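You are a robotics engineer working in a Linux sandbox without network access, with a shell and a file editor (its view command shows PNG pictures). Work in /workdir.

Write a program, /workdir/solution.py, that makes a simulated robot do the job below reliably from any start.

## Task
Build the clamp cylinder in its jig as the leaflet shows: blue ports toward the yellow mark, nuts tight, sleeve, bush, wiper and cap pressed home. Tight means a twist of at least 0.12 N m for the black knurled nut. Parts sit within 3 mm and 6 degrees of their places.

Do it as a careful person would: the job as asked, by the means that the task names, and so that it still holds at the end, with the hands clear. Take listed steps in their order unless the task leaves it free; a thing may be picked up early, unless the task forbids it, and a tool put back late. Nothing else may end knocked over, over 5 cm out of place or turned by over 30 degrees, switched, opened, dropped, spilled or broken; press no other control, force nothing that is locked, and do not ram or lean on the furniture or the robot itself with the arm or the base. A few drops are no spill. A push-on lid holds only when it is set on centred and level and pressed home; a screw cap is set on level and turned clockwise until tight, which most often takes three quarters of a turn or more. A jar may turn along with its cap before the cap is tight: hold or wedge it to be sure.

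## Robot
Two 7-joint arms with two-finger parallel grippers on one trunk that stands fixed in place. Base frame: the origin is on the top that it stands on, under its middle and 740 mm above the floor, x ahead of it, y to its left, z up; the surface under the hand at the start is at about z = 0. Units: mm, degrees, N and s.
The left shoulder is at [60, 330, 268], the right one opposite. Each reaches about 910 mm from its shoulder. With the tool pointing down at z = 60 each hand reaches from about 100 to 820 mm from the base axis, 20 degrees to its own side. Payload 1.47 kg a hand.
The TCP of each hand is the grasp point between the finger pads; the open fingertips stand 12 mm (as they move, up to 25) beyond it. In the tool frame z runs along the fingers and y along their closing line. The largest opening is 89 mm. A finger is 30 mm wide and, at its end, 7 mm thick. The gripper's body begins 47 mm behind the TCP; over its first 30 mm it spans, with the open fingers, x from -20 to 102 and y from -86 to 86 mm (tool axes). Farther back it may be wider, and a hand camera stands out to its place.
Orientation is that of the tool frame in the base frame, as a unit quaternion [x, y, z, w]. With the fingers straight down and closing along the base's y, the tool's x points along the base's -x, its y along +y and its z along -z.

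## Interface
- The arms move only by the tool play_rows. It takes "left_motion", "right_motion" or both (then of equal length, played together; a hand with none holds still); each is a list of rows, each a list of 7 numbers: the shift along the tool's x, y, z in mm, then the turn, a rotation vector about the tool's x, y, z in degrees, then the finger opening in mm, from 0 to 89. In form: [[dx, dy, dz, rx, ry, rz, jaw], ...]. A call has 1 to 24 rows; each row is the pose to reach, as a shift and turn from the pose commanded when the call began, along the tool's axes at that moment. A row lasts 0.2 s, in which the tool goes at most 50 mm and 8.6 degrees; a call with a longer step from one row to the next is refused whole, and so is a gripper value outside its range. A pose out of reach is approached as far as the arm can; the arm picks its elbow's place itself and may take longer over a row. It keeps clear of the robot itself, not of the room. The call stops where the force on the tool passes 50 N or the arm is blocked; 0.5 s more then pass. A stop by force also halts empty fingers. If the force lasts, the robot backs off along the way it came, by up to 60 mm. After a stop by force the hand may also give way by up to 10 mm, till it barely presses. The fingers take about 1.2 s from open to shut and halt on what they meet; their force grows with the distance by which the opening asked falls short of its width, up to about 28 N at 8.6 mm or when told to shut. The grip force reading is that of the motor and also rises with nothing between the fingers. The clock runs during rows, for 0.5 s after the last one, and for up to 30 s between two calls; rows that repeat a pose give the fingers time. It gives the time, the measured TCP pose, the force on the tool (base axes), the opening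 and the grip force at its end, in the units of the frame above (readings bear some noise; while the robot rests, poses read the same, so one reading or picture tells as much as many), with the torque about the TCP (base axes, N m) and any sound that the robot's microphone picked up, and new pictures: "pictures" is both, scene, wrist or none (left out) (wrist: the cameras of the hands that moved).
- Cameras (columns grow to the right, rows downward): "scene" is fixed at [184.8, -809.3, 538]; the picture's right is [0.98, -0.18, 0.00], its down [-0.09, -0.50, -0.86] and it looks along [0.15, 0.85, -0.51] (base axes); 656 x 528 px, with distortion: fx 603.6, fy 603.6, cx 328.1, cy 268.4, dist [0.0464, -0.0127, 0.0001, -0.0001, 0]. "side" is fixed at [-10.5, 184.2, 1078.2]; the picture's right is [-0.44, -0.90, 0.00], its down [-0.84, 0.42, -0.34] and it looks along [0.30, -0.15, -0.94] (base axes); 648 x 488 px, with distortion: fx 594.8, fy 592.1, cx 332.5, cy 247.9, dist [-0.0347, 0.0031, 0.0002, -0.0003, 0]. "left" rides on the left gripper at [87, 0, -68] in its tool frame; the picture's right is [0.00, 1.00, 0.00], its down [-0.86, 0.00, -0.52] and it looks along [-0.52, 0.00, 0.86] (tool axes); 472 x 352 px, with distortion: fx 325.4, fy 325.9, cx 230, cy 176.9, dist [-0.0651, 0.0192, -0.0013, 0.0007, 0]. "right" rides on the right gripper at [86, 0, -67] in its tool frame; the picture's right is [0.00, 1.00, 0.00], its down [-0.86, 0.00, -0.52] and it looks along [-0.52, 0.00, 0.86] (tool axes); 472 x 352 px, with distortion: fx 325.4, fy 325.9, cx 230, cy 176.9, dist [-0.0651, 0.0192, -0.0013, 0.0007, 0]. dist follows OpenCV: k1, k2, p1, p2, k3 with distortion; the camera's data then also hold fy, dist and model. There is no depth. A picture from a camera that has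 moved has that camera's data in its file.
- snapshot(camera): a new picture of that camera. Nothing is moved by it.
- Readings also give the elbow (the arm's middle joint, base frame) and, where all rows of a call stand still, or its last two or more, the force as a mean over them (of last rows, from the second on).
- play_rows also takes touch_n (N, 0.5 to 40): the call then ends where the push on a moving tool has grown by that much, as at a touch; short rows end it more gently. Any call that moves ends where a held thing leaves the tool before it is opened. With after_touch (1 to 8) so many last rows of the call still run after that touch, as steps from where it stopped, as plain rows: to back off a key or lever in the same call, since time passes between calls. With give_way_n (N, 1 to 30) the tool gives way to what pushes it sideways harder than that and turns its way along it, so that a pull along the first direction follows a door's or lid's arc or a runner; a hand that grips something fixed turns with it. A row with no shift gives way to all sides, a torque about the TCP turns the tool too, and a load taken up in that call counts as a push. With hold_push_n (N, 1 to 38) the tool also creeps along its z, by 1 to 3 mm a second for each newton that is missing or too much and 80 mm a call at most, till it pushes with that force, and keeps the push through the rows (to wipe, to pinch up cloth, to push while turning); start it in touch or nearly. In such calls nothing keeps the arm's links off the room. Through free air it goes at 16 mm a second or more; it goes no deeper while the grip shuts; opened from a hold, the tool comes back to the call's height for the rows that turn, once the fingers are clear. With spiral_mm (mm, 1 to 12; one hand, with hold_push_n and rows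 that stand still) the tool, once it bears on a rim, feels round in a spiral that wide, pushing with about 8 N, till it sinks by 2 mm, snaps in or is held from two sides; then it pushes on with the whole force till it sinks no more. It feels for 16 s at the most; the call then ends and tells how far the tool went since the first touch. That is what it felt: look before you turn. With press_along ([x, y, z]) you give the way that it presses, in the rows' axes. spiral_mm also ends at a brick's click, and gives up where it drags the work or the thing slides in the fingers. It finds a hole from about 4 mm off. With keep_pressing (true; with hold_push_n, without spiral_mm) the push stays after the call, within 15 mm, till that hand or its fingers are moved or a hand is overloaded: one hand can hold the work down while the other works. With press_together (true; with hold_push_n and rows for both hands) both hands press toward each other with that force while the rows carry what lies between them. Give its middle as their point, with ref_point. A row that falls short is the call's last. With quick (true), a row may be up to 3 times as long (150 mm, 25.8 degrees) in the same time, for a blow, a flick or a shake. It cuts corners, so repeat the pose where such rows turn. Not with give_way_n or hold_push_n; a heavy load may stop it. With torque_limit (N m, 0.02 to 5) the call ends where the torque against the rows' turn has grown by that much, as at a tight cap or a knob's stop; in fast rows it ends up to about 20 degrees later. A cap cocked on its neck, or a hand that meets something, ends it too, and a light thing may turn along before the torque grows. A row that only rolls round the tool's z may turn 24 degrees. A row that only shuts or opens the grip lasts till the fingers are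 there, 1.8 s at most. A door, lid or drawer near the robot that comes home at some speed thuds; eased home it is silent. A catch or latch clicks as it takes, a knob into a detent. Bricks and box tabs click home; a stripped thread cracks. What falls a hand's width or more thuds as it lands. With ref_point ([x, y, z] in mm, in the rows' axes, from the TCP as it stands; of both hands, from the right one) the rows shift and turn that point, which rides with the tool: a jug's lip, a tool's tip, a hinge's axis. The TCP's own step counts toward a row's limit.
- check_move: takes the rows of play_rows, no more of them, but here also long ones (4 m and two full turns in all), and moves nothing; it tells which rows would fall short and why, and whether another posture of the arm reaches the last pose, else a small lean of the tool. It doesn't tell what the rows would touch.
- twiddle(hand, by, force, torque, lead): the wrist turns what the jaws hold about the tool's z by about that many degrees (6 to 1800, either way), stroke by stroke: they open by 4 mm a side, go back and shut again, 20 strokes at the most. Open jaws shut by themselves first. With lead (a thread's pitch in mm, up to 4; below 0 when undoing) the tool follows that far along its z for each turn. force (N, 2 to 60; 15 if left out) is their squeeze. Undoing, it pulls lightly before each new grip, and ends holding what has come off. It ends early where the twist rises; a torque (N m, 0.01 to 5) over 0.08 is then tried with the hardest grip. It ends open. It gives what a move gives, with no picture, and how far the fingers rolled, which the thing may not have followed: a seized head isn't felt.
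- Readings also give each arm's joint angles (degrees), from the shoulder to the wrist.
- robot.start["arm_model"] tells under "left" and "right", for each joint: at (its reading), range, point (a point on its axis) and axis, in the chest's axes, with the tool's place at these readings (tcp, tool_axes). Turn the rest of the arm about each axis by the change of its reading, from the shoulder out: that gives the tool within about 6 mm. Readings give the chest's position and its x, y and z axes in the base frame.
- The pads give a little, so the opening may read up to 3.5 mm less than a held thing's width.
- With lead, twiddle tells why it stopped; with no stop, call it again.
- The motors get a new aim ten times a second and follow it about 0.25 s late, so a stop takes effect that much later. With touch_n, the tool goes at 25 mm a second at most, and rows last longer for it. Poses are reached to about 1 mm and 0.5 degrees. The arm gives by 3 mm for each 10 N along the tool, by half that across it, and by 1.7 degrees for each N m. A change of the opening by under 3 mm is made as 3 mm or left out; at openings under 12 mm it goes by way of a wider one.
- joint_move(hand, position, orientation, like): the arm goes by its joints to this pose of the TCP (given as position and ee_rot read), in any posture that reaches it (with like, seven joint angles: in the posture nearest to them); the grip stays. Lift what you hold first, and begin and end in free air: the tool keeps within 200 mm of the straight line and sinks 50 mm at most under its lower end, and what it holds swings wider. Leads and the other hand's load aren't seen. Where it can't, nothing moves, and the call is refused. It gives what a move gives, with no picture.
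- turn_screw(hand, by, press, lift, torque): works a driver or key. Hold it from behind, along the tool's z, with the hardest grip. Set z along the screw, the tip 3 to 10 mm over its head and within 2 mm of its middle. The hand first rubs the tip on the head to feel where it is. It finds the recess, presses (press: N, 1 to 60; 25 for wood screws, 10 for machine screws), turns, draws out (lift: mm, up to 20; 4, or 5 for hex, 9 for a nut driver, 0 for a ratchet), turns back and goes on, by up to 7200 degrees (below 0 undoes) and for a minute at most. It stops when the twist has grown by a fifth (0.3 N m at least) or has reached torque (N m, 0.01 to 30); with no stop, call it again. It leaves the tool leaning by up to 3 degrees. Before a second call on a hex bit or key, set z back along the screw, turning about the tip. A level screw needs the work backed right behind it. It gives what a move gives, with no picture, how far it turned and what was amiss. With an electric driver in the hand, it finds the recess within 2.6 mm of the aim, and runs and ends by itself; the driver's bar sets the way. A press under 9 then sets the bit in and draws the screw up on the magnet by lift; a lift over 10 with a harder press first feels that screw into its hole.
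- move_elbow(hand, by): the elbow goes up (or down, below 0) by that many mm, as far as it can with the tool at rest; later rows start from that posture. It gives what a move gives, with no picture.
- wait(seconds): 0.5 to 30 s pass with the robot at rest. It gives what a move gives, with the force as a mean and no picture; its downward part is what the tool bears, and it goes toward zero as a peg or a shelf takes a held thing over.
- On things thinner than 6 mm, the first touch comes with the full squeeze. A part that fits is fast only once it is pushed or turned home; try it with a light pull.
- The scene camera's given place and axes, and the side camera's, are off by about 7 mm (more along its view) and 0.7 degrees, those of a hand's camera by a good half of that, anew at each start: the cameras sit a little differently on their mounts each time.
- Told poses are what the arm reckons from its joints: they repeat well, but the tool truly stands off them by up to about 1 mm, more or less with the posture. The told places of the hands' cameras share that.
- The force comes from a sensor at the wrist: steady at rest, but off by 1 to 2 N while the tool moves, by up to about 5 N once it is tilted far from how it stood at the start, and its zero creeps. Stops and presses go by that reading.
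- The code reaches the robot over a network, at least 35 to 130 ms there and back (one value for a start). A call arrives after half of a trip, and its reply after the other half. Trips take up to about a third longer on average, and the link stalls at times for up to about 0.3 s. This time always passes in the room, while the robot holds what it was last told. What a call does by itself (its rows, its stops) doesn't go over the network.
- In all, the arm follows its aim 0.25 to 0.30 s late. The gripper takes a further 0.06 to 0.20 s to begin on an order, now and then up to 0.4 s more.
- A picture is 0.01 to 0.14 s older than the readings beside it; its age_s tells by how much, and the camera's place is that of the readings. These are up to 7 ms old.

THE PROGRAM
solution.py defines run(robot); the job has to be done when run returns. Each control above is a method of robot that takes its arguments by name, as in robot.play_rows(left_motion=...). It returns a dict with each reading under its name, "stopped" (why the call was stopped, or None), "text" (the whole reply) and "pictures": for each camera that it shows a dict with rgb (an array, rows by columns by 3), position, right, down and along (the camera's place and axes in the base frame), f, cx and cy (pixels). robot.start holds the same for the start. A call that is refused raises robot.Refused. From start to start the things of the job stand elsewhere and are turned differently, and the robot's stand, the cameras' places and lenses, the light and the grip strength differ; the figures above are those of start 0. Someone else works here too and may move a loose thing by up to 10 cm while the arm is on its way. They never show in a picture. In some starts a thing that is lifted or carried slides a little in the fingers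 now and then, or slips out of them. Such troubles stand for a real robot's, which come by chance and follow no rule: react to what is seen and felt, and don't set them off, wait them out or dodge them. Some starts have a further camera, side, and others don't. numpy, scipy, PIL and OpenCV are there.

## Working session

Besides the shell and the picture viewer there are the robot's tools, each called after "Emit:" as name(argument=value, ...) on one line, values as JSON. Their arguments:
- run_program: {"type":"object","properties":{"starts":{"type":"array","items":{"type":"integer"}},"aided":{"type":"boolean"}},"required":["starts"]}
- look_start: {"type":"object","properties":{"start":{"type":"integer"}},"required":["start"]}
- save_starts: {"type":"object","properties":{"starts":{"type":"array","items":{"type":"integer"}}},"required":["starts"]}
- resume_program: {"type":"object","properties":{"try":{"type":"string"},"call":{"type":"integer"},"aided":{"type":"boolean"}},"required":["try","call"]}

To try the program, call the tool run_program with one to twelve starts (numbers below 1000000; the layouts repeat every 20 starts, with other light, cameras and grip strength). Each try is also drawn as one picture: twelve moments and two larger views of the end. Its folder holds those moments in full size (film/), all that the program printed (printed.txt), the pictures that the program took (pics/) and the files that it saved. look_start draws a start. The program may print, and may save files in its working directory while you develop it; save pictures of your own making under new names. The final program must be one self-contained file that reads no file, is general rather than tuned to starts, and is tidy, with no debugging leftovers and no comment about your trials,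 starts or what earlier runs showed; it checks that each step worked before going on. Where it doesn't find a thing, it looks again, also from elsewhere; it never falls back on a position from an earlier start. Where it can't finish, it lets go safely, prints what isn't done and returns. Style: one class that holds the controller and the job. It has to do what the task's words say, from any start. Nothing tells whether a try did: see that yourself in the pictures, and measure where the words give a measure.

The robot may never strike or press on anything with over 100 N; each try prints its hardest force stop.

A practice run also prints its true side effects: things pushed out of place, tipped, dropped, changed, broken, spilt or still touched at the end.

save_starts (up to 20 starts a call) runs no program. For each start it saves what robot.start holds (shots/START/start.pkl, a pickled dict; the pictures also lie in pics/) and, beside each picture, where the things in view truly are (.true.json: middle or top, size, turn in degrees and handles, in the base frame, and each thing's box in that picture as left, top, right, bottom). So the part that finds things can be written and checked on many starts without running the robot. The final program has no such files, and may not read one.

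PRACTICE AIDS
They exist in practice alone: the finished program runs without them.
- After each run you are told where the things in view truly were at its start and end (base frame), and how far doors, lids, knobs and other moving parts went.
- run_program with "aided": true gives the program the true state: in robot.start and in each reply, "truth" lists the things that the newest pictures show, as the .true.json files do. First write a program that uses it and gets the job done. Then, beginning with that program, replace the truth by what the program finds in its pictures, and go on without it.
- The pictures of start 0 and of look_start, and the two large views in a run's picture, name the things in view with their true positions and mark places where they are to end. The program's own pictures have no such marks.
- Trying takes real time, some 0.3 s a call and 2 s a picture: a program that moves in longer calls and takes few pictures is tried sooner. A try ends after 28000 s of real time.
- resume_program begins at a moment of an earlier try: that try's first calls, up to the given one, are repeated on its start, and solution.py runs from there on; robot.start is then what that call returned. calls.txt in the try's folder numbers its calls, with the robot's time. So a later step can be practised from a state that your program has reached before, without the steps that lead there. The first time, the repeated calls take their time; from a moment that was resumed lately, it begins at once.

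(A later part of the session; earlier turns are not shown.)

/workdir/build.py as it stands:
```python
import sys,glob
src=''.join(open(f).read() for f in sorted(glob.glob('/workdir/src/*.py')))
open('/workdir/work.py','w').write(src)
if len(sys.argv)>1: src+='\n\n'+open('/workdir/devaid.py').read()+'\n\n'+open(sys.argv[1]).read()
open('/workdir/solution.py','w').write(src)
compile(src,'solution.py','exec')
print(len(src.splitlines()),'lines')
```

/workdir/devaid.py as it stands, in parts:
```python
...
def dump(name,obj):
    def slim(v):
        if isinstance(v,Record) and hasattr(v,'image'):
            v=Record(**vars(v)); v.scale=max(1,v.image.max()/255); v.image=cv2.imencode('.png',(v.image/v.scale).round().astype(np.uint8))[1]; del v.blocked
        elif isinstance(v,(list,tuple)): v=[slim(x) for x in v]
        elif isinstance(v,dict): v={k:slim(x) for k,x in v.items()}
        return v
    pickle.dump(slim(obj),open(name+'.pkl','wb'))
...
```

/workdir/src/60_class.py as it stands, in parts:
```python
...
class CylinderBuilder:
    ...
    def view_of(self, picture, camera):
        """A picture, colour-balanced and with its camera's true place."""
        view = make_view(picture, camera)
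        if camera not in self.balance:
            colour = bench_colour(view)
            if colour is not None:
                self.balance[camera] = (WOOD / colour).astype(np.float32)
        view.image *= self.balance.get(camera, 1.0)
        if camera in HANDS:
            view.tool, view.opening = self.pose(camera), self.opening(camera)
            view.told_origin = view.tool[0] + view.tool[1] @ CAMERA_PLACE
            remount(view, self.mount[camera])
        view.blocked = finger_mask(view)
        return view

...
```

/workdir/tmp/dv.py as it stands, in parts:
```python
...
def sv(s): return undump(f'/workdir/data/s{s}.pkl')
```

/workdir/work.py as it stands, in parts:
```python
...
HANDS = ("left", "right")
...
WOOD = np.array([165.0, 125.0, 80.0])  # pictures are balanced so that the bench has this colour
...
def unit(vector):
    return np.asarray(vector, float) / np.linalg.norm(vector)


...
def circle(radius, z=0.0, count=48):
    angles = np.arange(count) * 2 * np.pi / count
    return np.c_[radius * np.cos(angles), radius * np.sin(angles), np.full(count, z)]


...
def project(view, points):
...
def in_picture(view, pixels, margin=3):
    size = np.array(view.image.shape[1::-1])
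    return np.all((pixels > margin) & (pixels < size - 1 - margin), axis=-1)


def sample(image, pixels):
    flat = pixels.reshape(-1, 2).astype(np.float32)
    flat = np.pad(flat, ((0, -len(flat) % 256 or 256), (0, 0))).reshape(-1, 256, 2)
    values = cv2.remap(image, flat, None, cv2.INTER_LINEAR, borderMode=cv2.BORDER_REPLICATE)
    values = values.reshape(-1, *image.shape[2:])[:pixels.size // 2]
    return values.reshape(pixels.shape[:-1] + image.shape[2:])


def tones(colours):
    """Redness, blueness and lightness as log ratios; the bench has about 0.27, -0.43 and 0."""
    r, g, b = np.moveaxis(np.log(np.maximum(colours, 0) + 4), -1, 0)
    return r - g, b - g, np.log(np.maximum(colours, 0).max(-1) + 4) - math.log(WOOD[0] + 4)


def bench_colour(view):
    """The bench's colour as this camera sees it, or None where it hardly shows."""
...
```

View /workdir/tmp/a.png

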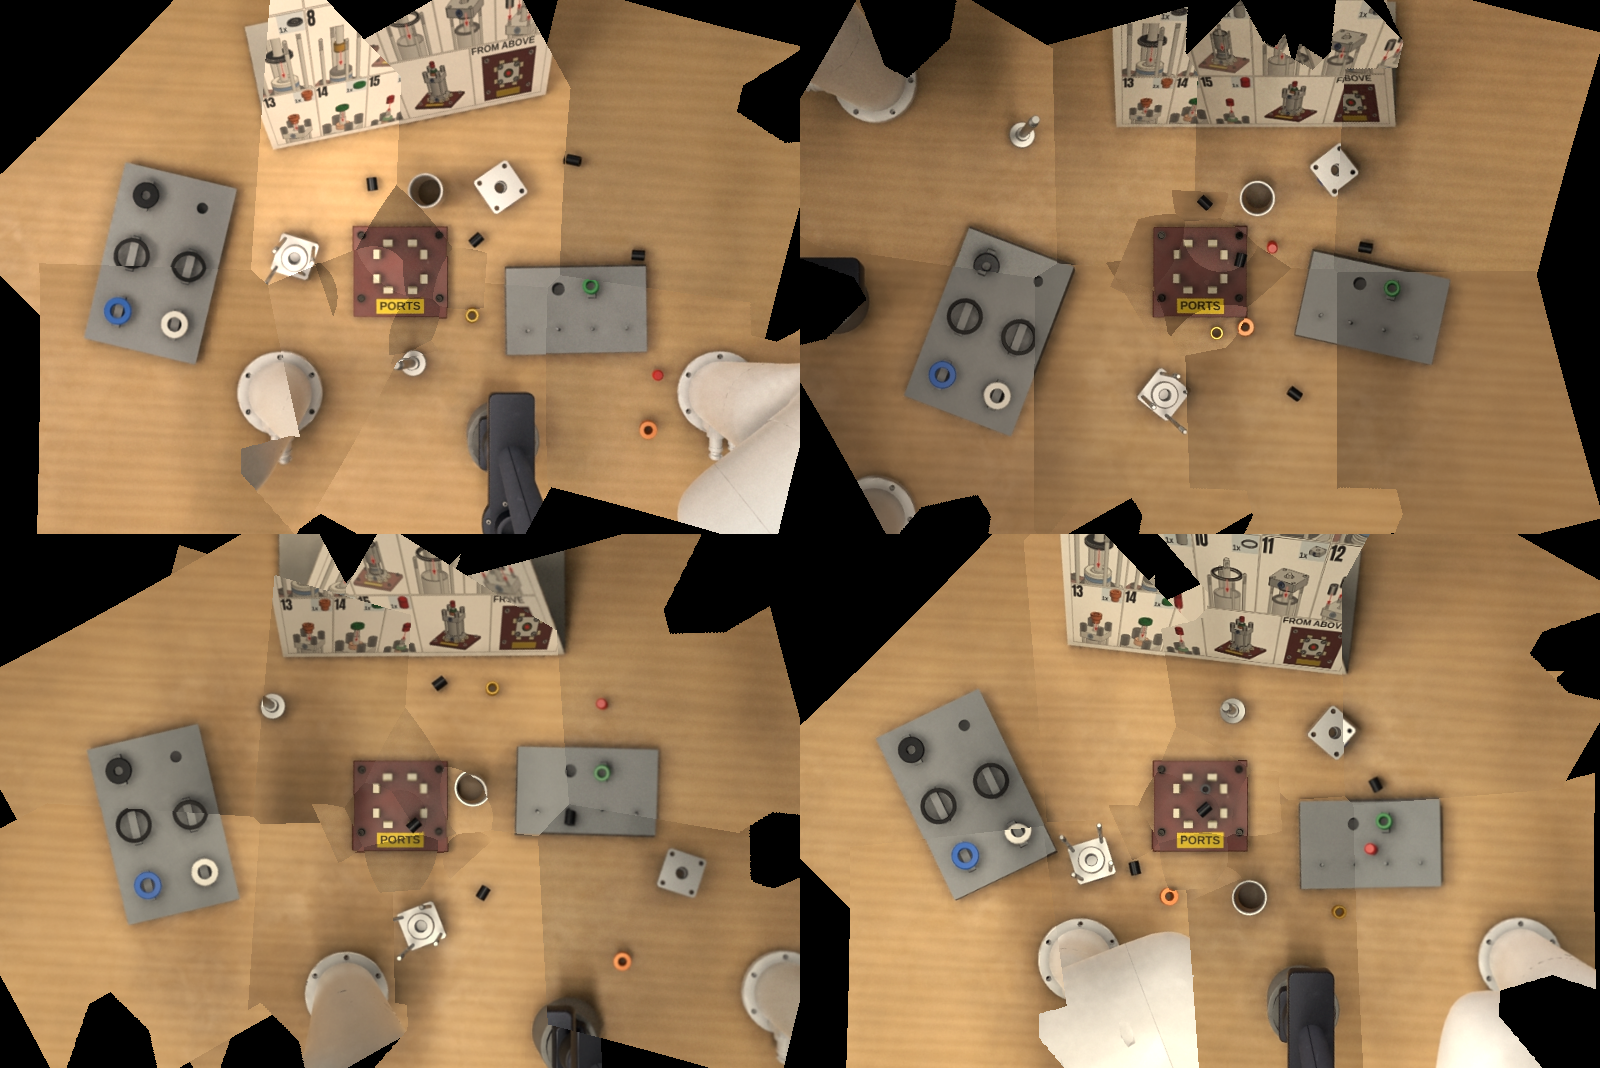

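```bash
cd /workdir && python3 - <<'E'
s=open('src/60_class.py').read()
old=s[s.index("        if camera not in self.balance:"):s.index("        if camera in HANDS:\n            view.tool")]
new='''        colour = bench_colour(view)
        if colour is not None:
            tint = self.balance.get(camera, WOOD / colour)
            self.balance[camera] = (tint * WOOD.sum() / (tint @ colour)).astype(np.float32)
        view.image *= self.balance.get(camera, 1.0)
'''
s=s.replace(old,new); open('src/60_class.py','w').write(s)
E
python3 build.py; cd tmp; cat > a.py <<'E'
from dv import *
for s in range(20,40):
    d=sv(s)
    for v in d['views']+d['close']:
        c=bench_colour(v)
        if c is not None: v.image*=np.float32(WOOD.sum()/c.sum())
    dump(f'/workdir/data/s{s}',d)
E
python3 a.py; cat > a.py <<'E'
from dv import *
spec={'gasket':(23.2,2),'seal':(15,3),'white':(15,3),'plate':(13,3),'wiper':(8.8,4),'barrel':(22,28),'sleeve':(8,7),'bush':(9.5,11.5),'cap':(3,9),'nut':(3,6),'piston rod':(15,-47),'end cover':(25,-38.5),'rod cover':(18,13.5)}
acc={}
for s in range(20,40):
    d=sv(s)
    for t in d['things']:
        k=[k for k in spec if k in t['name']]
        if not k or (t['tilt']>10 and k[0]!='nut'): continue
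        r,z=spec[k[0]]; P=circle(r,z,12)+t['centre']
        for v in d['views']+d['close']:
            px=project(v,P); ray=unit(v.origin-t['centre'])
            if not in_picture(v,px).all() or sample(v.blocked,px).any() or ray[2]<0.75: continue
            acc.setdefault(k[0],[]).append(np.median(np.array(tones(sample(v.image,px))),1))
            if k[0]=='seal':
                acc.setdefault('tray',[]).append(np.median(np.array(tones(sample(v.image,project(v,circle(30,-11,12)+t['centre'])))),1))
            if k[0]=='barrel':
                acc.setdefault('wood',[]).append(np.median(np.array(tones(sample(v.image,project(v,circle(45,-28,24)+t['centre'])))),1))
                acc.setdefault('inside',[]).append(np.median(np.array(tones(sample(v.image,project(v,circle(10,28,24)+t['centre'])))),1))
    for v in d['views'][:4]:
        acc.setdefault('jig',[]).append(np.median(np.array(tones(sample(v.image,project(v,circle(20,10,24)+d['jig'].middle)))),1))
for k,a in acc.items():
    a=np.array(a); q=np.percentile(a,[2,15,50,85,98],axis=0); print(f'{k:11s}{len(a):4d} red',q[:,0],'blue',q[:,1],'light',q[:,2])
E
python3 a.py
```

```text
668 lines
end cover   106 red [0.04 0.04 0.05 0.07 0.08] blue [-0.11 -0.1  -0.09 -0.08 -0.07] light [-0.37 -0.22 -0.02  0.13  0.27]
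gasket      248 red [0.02 0.05 0.07 0.09 0.11] blue [-0.12 -0.1  -0.09 -0.07 -0.05] light [-1.8  -1.66 -1.51 -1.3  -1.12]
seal        109 red [-0.63 -0.56 -0.41 -0.3  -0.2 ] blue [0.33 0.39 0.45 0.51 0.53] light [-0.45 -0.21 -0.13 -0.07  0.01]
tray        109 red [0.02 0.02 0.03 0.05 0.06] blue [-0.09 -0.08 -0.07 -0.07 -0.06] light [-0.66 -0.46 -0.37 -0.3  -0.26]
white       117 red [0.05 0.06 0.06 0.07 0.08] blue [-0.14 -0.13 -0.12 -0.11 -0.1 ] light [-0.01  0.13  0.21  0.27  0.38]
plate        95 red [-0.01  0.02  0.03  0.05  0.07] blue [-0.07 -0.06 -0.05 -0.04 -0.02] light [-1.91 -1.74 -1.47 -1.11 -0.85]
barrel      123 red [0.04 0.05 0.07 0.09 0.1 ] blue [-0.14 -0.12 -0.1  -0.09 -0.08] light [-0.25 -0.15  0.01  0.15  0.37]
wood        123 red [0.23 0.24 0.26 0.27 0.28] blue [-0.42 -0.41 -0.38 -0.36 -0.34] light [-0.38 -0.18 -0.07 -0.01  0.03]
inside      123 red [0.14 0.19 0.23 0.28 0.34] blue [-0.48 -0.39 -0.31 -0.26 -0.18] light [-1.42 -1.22 -0.92 -0.72 -0.63]
rod cover   119 red [0.03 0.04 0.05 0.07 0.07] blue [-0.11 -0.1  -0.09 -0.08 -0.07] light [-0.27 -0.15  0.04  0.24  0.38]
sleeve      149 red [0.14 0.24 0.28 0.31 0.32] blue [-1.   -0.92 -0.83 -0.71 -0.55] light [-0.34 -0.18  0.    0.18  0.37]
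bush        145 red [0.28 0.49 0.57 0.61 0.63] blue [-0.64 -0.61 -0.57 -0.53 -0.34] light [-0.21 -0.07  0.15  0.34  0.49]
wiper       108 red [-1.22 -0.96 -0.66 -0.41 -0.27] blue [-0.82 -0.73 -0.6  -0.45 -0.35] light [-0.62 -0.44 -0.35 -0.22 -0.05]
cap         133 red [0.58 0.89 1.31 1.63 1.74] blue [-0.19 -0.17 -0.13 -0.11 -0.1 ] light [-0.04  0.01  0.08  0.16  0.26]
nut         547 red [-0.    0.02  0.04  0.05  0.08] blue [-0.09 -0.07 -0.05 -0.04 -0.02] light [-1.99 -1.76 -1.47 -1.2  -1.02]
jig          80 red [0.33 0.38 0.46 0.53 0.58] blue [-0.15 -0.15 -0.13 -0.12 -0.11] light [-0.72 -0.59 -0.45 -0.38 -0.32]
piston rod  107 red [0.03 0.04 0.05 0.07 0.08] blue [-0.13 -0.12 -0.11 -0.09 -0.08] light [-0.46 -0.34 -0.06  0.23  0.36]
```

```bash
cd /workdir && ls && cat build.py && wc -l src/*.py devaid.py && cat src/10_head.py src/20_geometry.py src/30_camera.py
```

```text
__pycache__
build.py
data
devaid.py
devlib.py
pics
runs
shots
solution.py
src
start0
tmp
work.py
import sys,glob
src=''.join(open(f).read() for f in sorted(glob.glob('/workdir/src/*.py')))
open('/workdir/work.py','w').write(src)
if len(sys.argv)>1: src+='\n\n'+open('/workdir/devaid.py').read()+'\n\n'+open(sys.argv[1]).read()
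open('/workdir/solution.py','w').write(src)
compile(src,'solution.py','exec')
print(len(src.splitlines()),'lines')
   27 src/10_head.py
  106 src/20_geometry.py
  193 src/30_camera.py
   37 src/35_fit.py
   97 src/40_jig.py
  208 src/60_class.py
   73 devaid.py
  741 total
"""Builds the clamp cylinder in its jig, in the order of the leaflet.

Lengths are in mm, angles in degrees, forces in N, all in the robot's base frame.
"""
import math
from types import SimpleNamespace as Record

import cv2
import numpy as np
from scipy import ndimage
from scipy.optimize import least_squares
from scipy.spatial.transform import Rotation

HANDS = ("left", "right")
UP = np.array([0.0, 0.0, 1.0])
OPEN = 89.0
WOOD = np.array([165.0, 125.0, 80.0])  # pictures are balanced so that the bench has this colour
CAMERA_PLACE = np.array([87.0, 0.0, -68.0])  # in the tool frame
CAMERA_AIM = np.array([-0.46, 0.0, 0.888])  # a line of sight that passes clear of the fingers

# Contrasts: weights on red, green and blue that rise from outside a shape to inside it.
DARKER, LIGHTER, GREYER = (-0.33, -0.33, -0.33), (0.33, 0.33, 0.33), (-0.485, 0.0, 1.0)

JIG_TOP = 10.0
TRAY_TOP = 18.0


# ---------------------------------------------------------------- geometry

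def wrap(angle, period=360.0):
    return (angle + period / 2) % period - period / 2


def unit(vector):
    return np.asarray(vector, float) / np.linalg.norm(vector)


def heading(angle):
    return np.array([math.cos(math.radians(angle)), math.sin(math.radians(angle)), 0.0])


def bearing(vector):
    return math.degrees(math.atan2(vector[1], vector[0]))


def turn_z(angle):
    return Rotation.from_euler("z", angle, degrees=True).as_matrix()


def at_height(point, z):
    return np.array([point[0], point[1], z], float)


def apart(a, b):
    """Distance between two points, seen from above."""
    return math.hypot(a[0] - b[0], a[1] - b[1])


def tool_axes(yaw, lean=0.0):
    """Tool frame with the camera facing `yaw`; a positive lean raises the camera."""
    return turn_z(yaw) @ Rotation.from_euler("y", 180 + lean, degrees=True).as_matrix()


def finger_reach(opening):
    """How far the fingertips stand beyond the TCP: they swing on 55 mm links."""
    return math.sqrt(55.0 ** 2 - ((opening - 18.0) / 2) ** 2) - 29.7


def box(xs, ys, zs):
    return np.array([[x, y, z] for x in xs for y in ys for z in zs], float)


def circle(radius, z=0.0, count=48):
    angles = np.arange(count) * 2 * np.pi / count
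    return np.c_[radius * np.cos(angles), radius * np.sin(angles), np.full(count, z)]


def cylinder(radius, low, high, count=48):
    return np.vstack([circle(radius, low, count), circle(radius, high, count)])


# ---------------------------------------------------------------- arm kinematics

def forward_kinematics(arm, angles):
    """Joint places, joint axes, TCP and tool axes for each row of joint angles."""
    turn, shift = np.tile(np.eye(3), (len(angles), 1, 1)), np.tile(arm.chest, (len(angles), 1))
    places, axes = [], []
    for k, (point, axis) in enumerate(zip(arm.point, arm.axis)):
        places.append(turn @ point + shift)
        axes.append(turn @ axis)
        step = Rotation.from_rotvec(np.outer(angles[:, k] - arm.at[k], axis), degrees=True)
        turn = turn @ step.as_matrix()
        shift = places[-1] - turn @ point
    return np.stack(places, 1), np.stack(axes, 1), turn @ arm.tcp + shift, turn @ arm.tool


def posture_cost(arm, angles):
    """Cost and its gradient: the elbow likes to be up, and every joint off its stops."""
    weights = np.array([0, 0, 1, 0, 0.3, 0, 0.1]) / 90.0 ** 2
    low = np.maximum(arm.range[:, 0] + 25 - angles, 0) / 15
    high = np.maximum(angles - arm.range[:, 1] + 25, 0) / 15
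    cost = (weights * angles ** 2 + low ** 2 + high ** 2).sum(1)
    return cost, 2 * weights * angles + 2 * (high - low) / 15


def inverse_kinematics(arm, positions, frames, seeds=None):
    """Joint angles for each pose, their cost (inf where out of reach) and the joints' places."""
    if seeds is None:
        sense = arm.axis[0, 2]
        out = positions - 200 * frames[:, :, 2] - arm.point[0]
        azimuth = np.degrees(np.arctan2(out[:, 1], out[:, 0]))
        yaw = np.degrees(np.arctan2(-frames[:, 0, 1], frames[:, 1, 1]))
        seeds = np.tile([0.0, 5, 0, 110, 0, 70, 0], (len(positions), 1))
        seeds[:, 0] = sense * azimuth
        seeds[:, 6] = np.clip(wrap(sense * (azimuth - yaw) - 180), -160, 160)
    angles = np.array(seeds, float)
    for step in range(41):
        places, axes, tcp, tool = forward_kinematics(arm, angles)
        twist = Rotation.from_matrix(frames @ tool.transpose(0, 2, 1)).as_rotvec()
        error = np.c_[(positions - tcp) / 250, twist]
        if step == 40:
            break
        jacobian = np.concatenate([np.cross(axes, tcp[:, None] - places) / 250, axes], 2)
        normal = jacobian.transpose(0, 2, 1) @ jacobian + 2e-3 * np.eye(6)
        drift = np.clip(-posture_cost(arm, angles)[1] * (8.0 if step < 32 else 0.0), -0.15, 0.15)
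        wanted = error - np.einsum("nji,nj->ni", jacobian, drift)
        change = np.degrees(drift + (jacobian @ np.linalg.solve(normal, wanted[..., None]))[..., 0])
        change *= np.minimum(1, 20 / (np.abs(change).max(1, keepdims=True) + 1e-9))
        angles = np.clip(angles + change, arm.range[:, 0] + 3, arm.range[:, 1] - 3)
    cost = np.where(np.linalg.norm(error, axis=1) < 0.004, posture_cost(arm, angles)[0], np.inf)
    return angles, cost, places


# ---------------------------------------------------------------- cameras

def make_view(picture, camera):
    left, _, right = np.linalg.svd([picture["right"], picture["down"], picture["along"]])
    origin, axes = np.array(picture["position"], float), left @ right
    return Record(camera=camera, image=picture["rgb"].astype(np.float32), origin=origin, axes=axes,
                  told_origin=origin, told_axes=axes,
                  focal=np.array([picture["f"], picture.get("fy", picture["f"])]),
                  centre=np.array([picture["cx"], picture["cy"]]),
                  distortion=np.array(picture.get("dist", np.zeros(5)), float))


def remount(view, mount):
    """Corrects a view by its camera's mounting error: a shift, and a turn in mm at 200 mm."""
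    view.origin = view.told_origin + mount[:3] @ view.told_axes
    view.axes = Rotation.from_rotvec(mount[3:6] / 200).as_matrix() @ view.told_axes


def project(view, points):
    local = (np.asarray(points, float) - view.origin) @ view.axes.T
    depth = np.maximum(local[..., 2], 1e-3)
    x, y = np.clip(local[..., 0] / depth, -1.5, 1.5), np.clip(local[..., 1] / depth, -1.5, 1.5)
    k1, k2, p1, p2, k3 = view.distortion
    r = x * x + y * y
    gain = 1 + r * (k1 + r * (k2 + r * k3))
    bent = [x * gain + 2 * p1 * x * y + p2 * (r + 2 * x * x),
            y * gain + p1 * (r + 2 * y * y) + 2 * p2 * x * y]
    return np.stack(bent, -1) * view.focal + view.centre


def back_project(view, pixels, z):
    """The points at height z that the pixels show."""
    plain = (np.asarray(pixels, float).reshape(-1, 1, 2) - view.centre) / view.focal
    plain = cv2.undistortPoints(plain, np.eye(3), view.distortion).reshape(-1, 2)
    rays = np.c_[plain, np.ones(len(plain))] @ view.axes
    return view.origin + rays * ((z - view.origin[2]) / np.minimum(rays[:, 2], -1e-3))[:, None]


def in_picture(view, pixels, margin=3):
    size = np.array(view.image.shape[1::-1])
    return np.all((pixels > margin) & (pixels < size - 1 - margin), axis=-1)


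def sample(image, pixels):
    flat = pixels.reshape(-1, 2).astype(np.float32)
    flat = np.pad(flat, ((0, -len(flat) % 256 or 256), (0, 0))).reshape(-1, 256, 2)
    values = cv2.remap(image, flat, None, cv2.INTER_LINEAR, borderMode=cv2.BORDER_REPLICATE)
    values = values.reshape(-1, *image.shape[2:])[:pixels.size // 2]
    return values.reshape(pixels.shape[:-1] + image.shape[2:])


def tones(colours):
    """Redness, blueness and lightness as log ratios; the bench has about 0.27, -0.43 and 0."""
    r, g, b = np.moveaxis(np.log(np.maximum(colours, 0) + 4), -1, 0)
    return r - g, b - g, np.log(np.maximum(colours, 0).max(-1) + 4) - math.log(WOOD[0] + 4)


def bench_colour(view):
    """The bench's colour as this camera sees it, or None where it hardly shows."""
    grid = box(np.arange(50, 750, 10), np.arange(-700, 700, 10), [0])
    pixels = project(view, grid)
    colours = sample(view.image, pixels[in_picture(view, pixels)])
    red, blue, _ = tones(colours)
    wooden = (red > 0.1) & (red < 0.6) & (blue > -0.8) & (blue < -0.2) & (red - blue > 0.5)
    return np.median(colours[wooden], axis=0) if wooden.sum() > 100 else None


def colour_mask(colours, name):
    red, blue, light = tones(colours)
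    if name == "yellow":
        return (blue < -0.8) & (red < 0.5) & (red > -0.05) & (light > -0.9)
    if name == "maroon":
        return (red > 0.25) & (red < 1.0) & (blue > -0.25) & (light < -0.1) & (light > -1.4)
    if name == "cream":
        return (red < 0.25) & (light > -0.5)
    raise KeyError(name)


def blobs(mask, least):
    """The pixels of each connected patch of a mask."""
    count, labels, stats, _ = cv2.connectedComponentsWithStats(mask.astype(np.uint8))
    found = []
    for k in range(1, count):
        left, top, width, height, area = stats[k]
        if area >= least:
            rows, columns = np.nonzero(labels[top:top + height, left:left + width] == k)
            found.append(np.c_[columns + left, rows + top].astype(float))
    return found


# ---------------------------------------------------------------- fitting shapes to edges

def outline(view, corners, gap=3.0):
    """Points along the silhouette of a convex body, with their outward normals in the picture.

    Each point is given as (corner, next corner, share of the way between them).
    """
    pixels = project(view, corners)
    first = cv2.convexHull(pixels.astype(np.float32), returnPoints=False).ravel()
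    second = np.roll(first, -1)
    sides = pixels[second] - pixels[first]
    lengths = np.linalg.norm(sides, axis=1) + 1e-9
    ends = np.r_[0, np.cumsum(lengths)]
    along = np.arange(gap / 2, ends[-1], gap)
    side = np.searchsorted(ends, along) - 1
    normals = np.c_[sides[:, 1], -sides[:, 0]] / lengths[:, None]
    normals *= np.sign(np.sum(normals * (pixels[first] - pixels.mean(0))))
    return first[side], second[side], (along - ends[side]) / lengths[side], normals[side]


def find_edges(view, pixels, normals, contrast, reach):
    """Offset and strength of the best edge along each normal.

    `contrast` weighs the colour inside against that outside; None takes any change.
    """
    steps = np.arange(-reach - 1.5, reach + 1.6, 0.5)
    profile = sample(view.image, pixels[:, None] + steps[:, None] * normals[:, None])
    change = (profile[:, :-4] + profile[:, 1:-3] - profile[:, 3:-1] - profile[:, 4:]) / 2
    change = np.linalg.norm(change, axis=2) / 1.7 if contrast is None else change @ np.array(contrast)
    steps = steps[2:-2]
    best = np.argmax((change * (1 - 0.4 * (steps / reach) ** 2))[:, 1:-1], axis=1) + 1
    before, peak, after = (change[np.arange(len(best)), best + k] for k in (-1, 0, 1))
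    fine = np.clip(0.5 * (before - after) / np.minimum(before - 2 * peak + after, -1e-6), -1, 1)
    is_peak = (peak >= before - 1) & (peak >= after - 1)
    return steps[best] + 0.5 * fine, np.where(is_peak, peak, 0)


def match_edges(view, bodies, reach, least=8.0, gap=2.5, ignore_fingers=True):
    """Pairs the outlines of (corners, contrast) bodies with the picture's edges near them."""
    columns, base, seen = [], 0, 0
    for corners, contrast in bodies:
        first, second, share, normals = outline(view, corners, gap)
        pixels = project(view, corners[first] + share[:, None] * (corners[second] - corners[first]))
        visible = in_picture(view, pixels)
        if ignore_fingers:
            visible &= sample(view.blocked, pixels) == 0
        offsets, strengths = find_edges(view, pixels, normals, contrast, reach)
        keep = visible & (strengths > least)
        columns.append([a[keep] for a in (first + base, second + base, share, normals,
                                          pixels + offsets[:, None] * normals, strengths)])
        base, seen = base + len(corners), seen + visible.sum()
    first, second, share, normals, targets, strengths = map(np.concatenate, zip(*columns))
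    return Record(first=first, second=second, share=share[:, None], normals=normals, targets=targets,
                  strengths=strengths, seen=seen)


def edge_errors(view, bodies, match):
    corners = np.vstack([corners for corners, _ in bodies])
    points = corners[match.first] + match.share * (corners[match.second] - corners[match.first])
    return np.sum((project(view, points) - match.targets) * match.normals, axis=1)


def placed(bodies, position, axes):
    return [(corners @ axes.T + position, contrast) for corners, contrast in bodies]


def soften(errors, scale):
    """Errors whose squares add up to a loss that gives little weight to outliers."""
    return np.sign(errors) * scale * np.sqrt(np.log1p((errors / scale) ** 2))


# ---------------------------------------------------------------- the fingers in a hand's pictures

def finger_bodies(opening):
    """The fingers' silhouettes in the tool frame."""
    pad, tip = opening / 2, finger_reach(opening)
    corners = np.array([[-13.4, pad, tip - 22], [-13.4, pad, tip - 2.9], [13.4, pad, tip - 2.9],
                        [15, pad + 1.8, tip - 2], [15, pad + 8.2, tip - 2], [15, pad + 8.2, tip - 11]])
    return [(corners * [1, side, 1], DARKER) for side in (-1, 1)]


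def finger_mask(view):
    """Where the fingers hide the scene."""
    mask = np.zeros(view.image.shape[:2], np.uint8)
    if view.camera in HANDS:
        pad, tip = view.opening / 2, finger_reach(view.opening)
        finger = np.vstack([box((-15.5, 16), (pad - 1, pad + 8.5), [tip + 0.5]),
                            box((-15.5, 16), (pad - 1, pad + 15), [tip - 30]),
                            box((-15.5, 16), (pad - 3, pad + 30), [tip - 60])])
        for side in (-1, 1):
            pixels = project(view, finger * [1, side, 1] @ view.tool[1].T + view.tool[0])
            cv2.fillConvexPoly(mask, cv2.convexHull(pixels.round().astype(np.int32)), 255)
    return mask


def in_tool_frame(view):
    """The same view with the tool as its frame."""
    position, axes = view.tool
    return Record(**{**vars(view), "origin": axes.T @ (view.origin - position), "axes": view.axes @ axes,
                     "told_origin": CAMERA_PLACE, "told_axes": view.told_axes @ axes,
                     "tool": (np.zeros(3), np.eye(3))})
```

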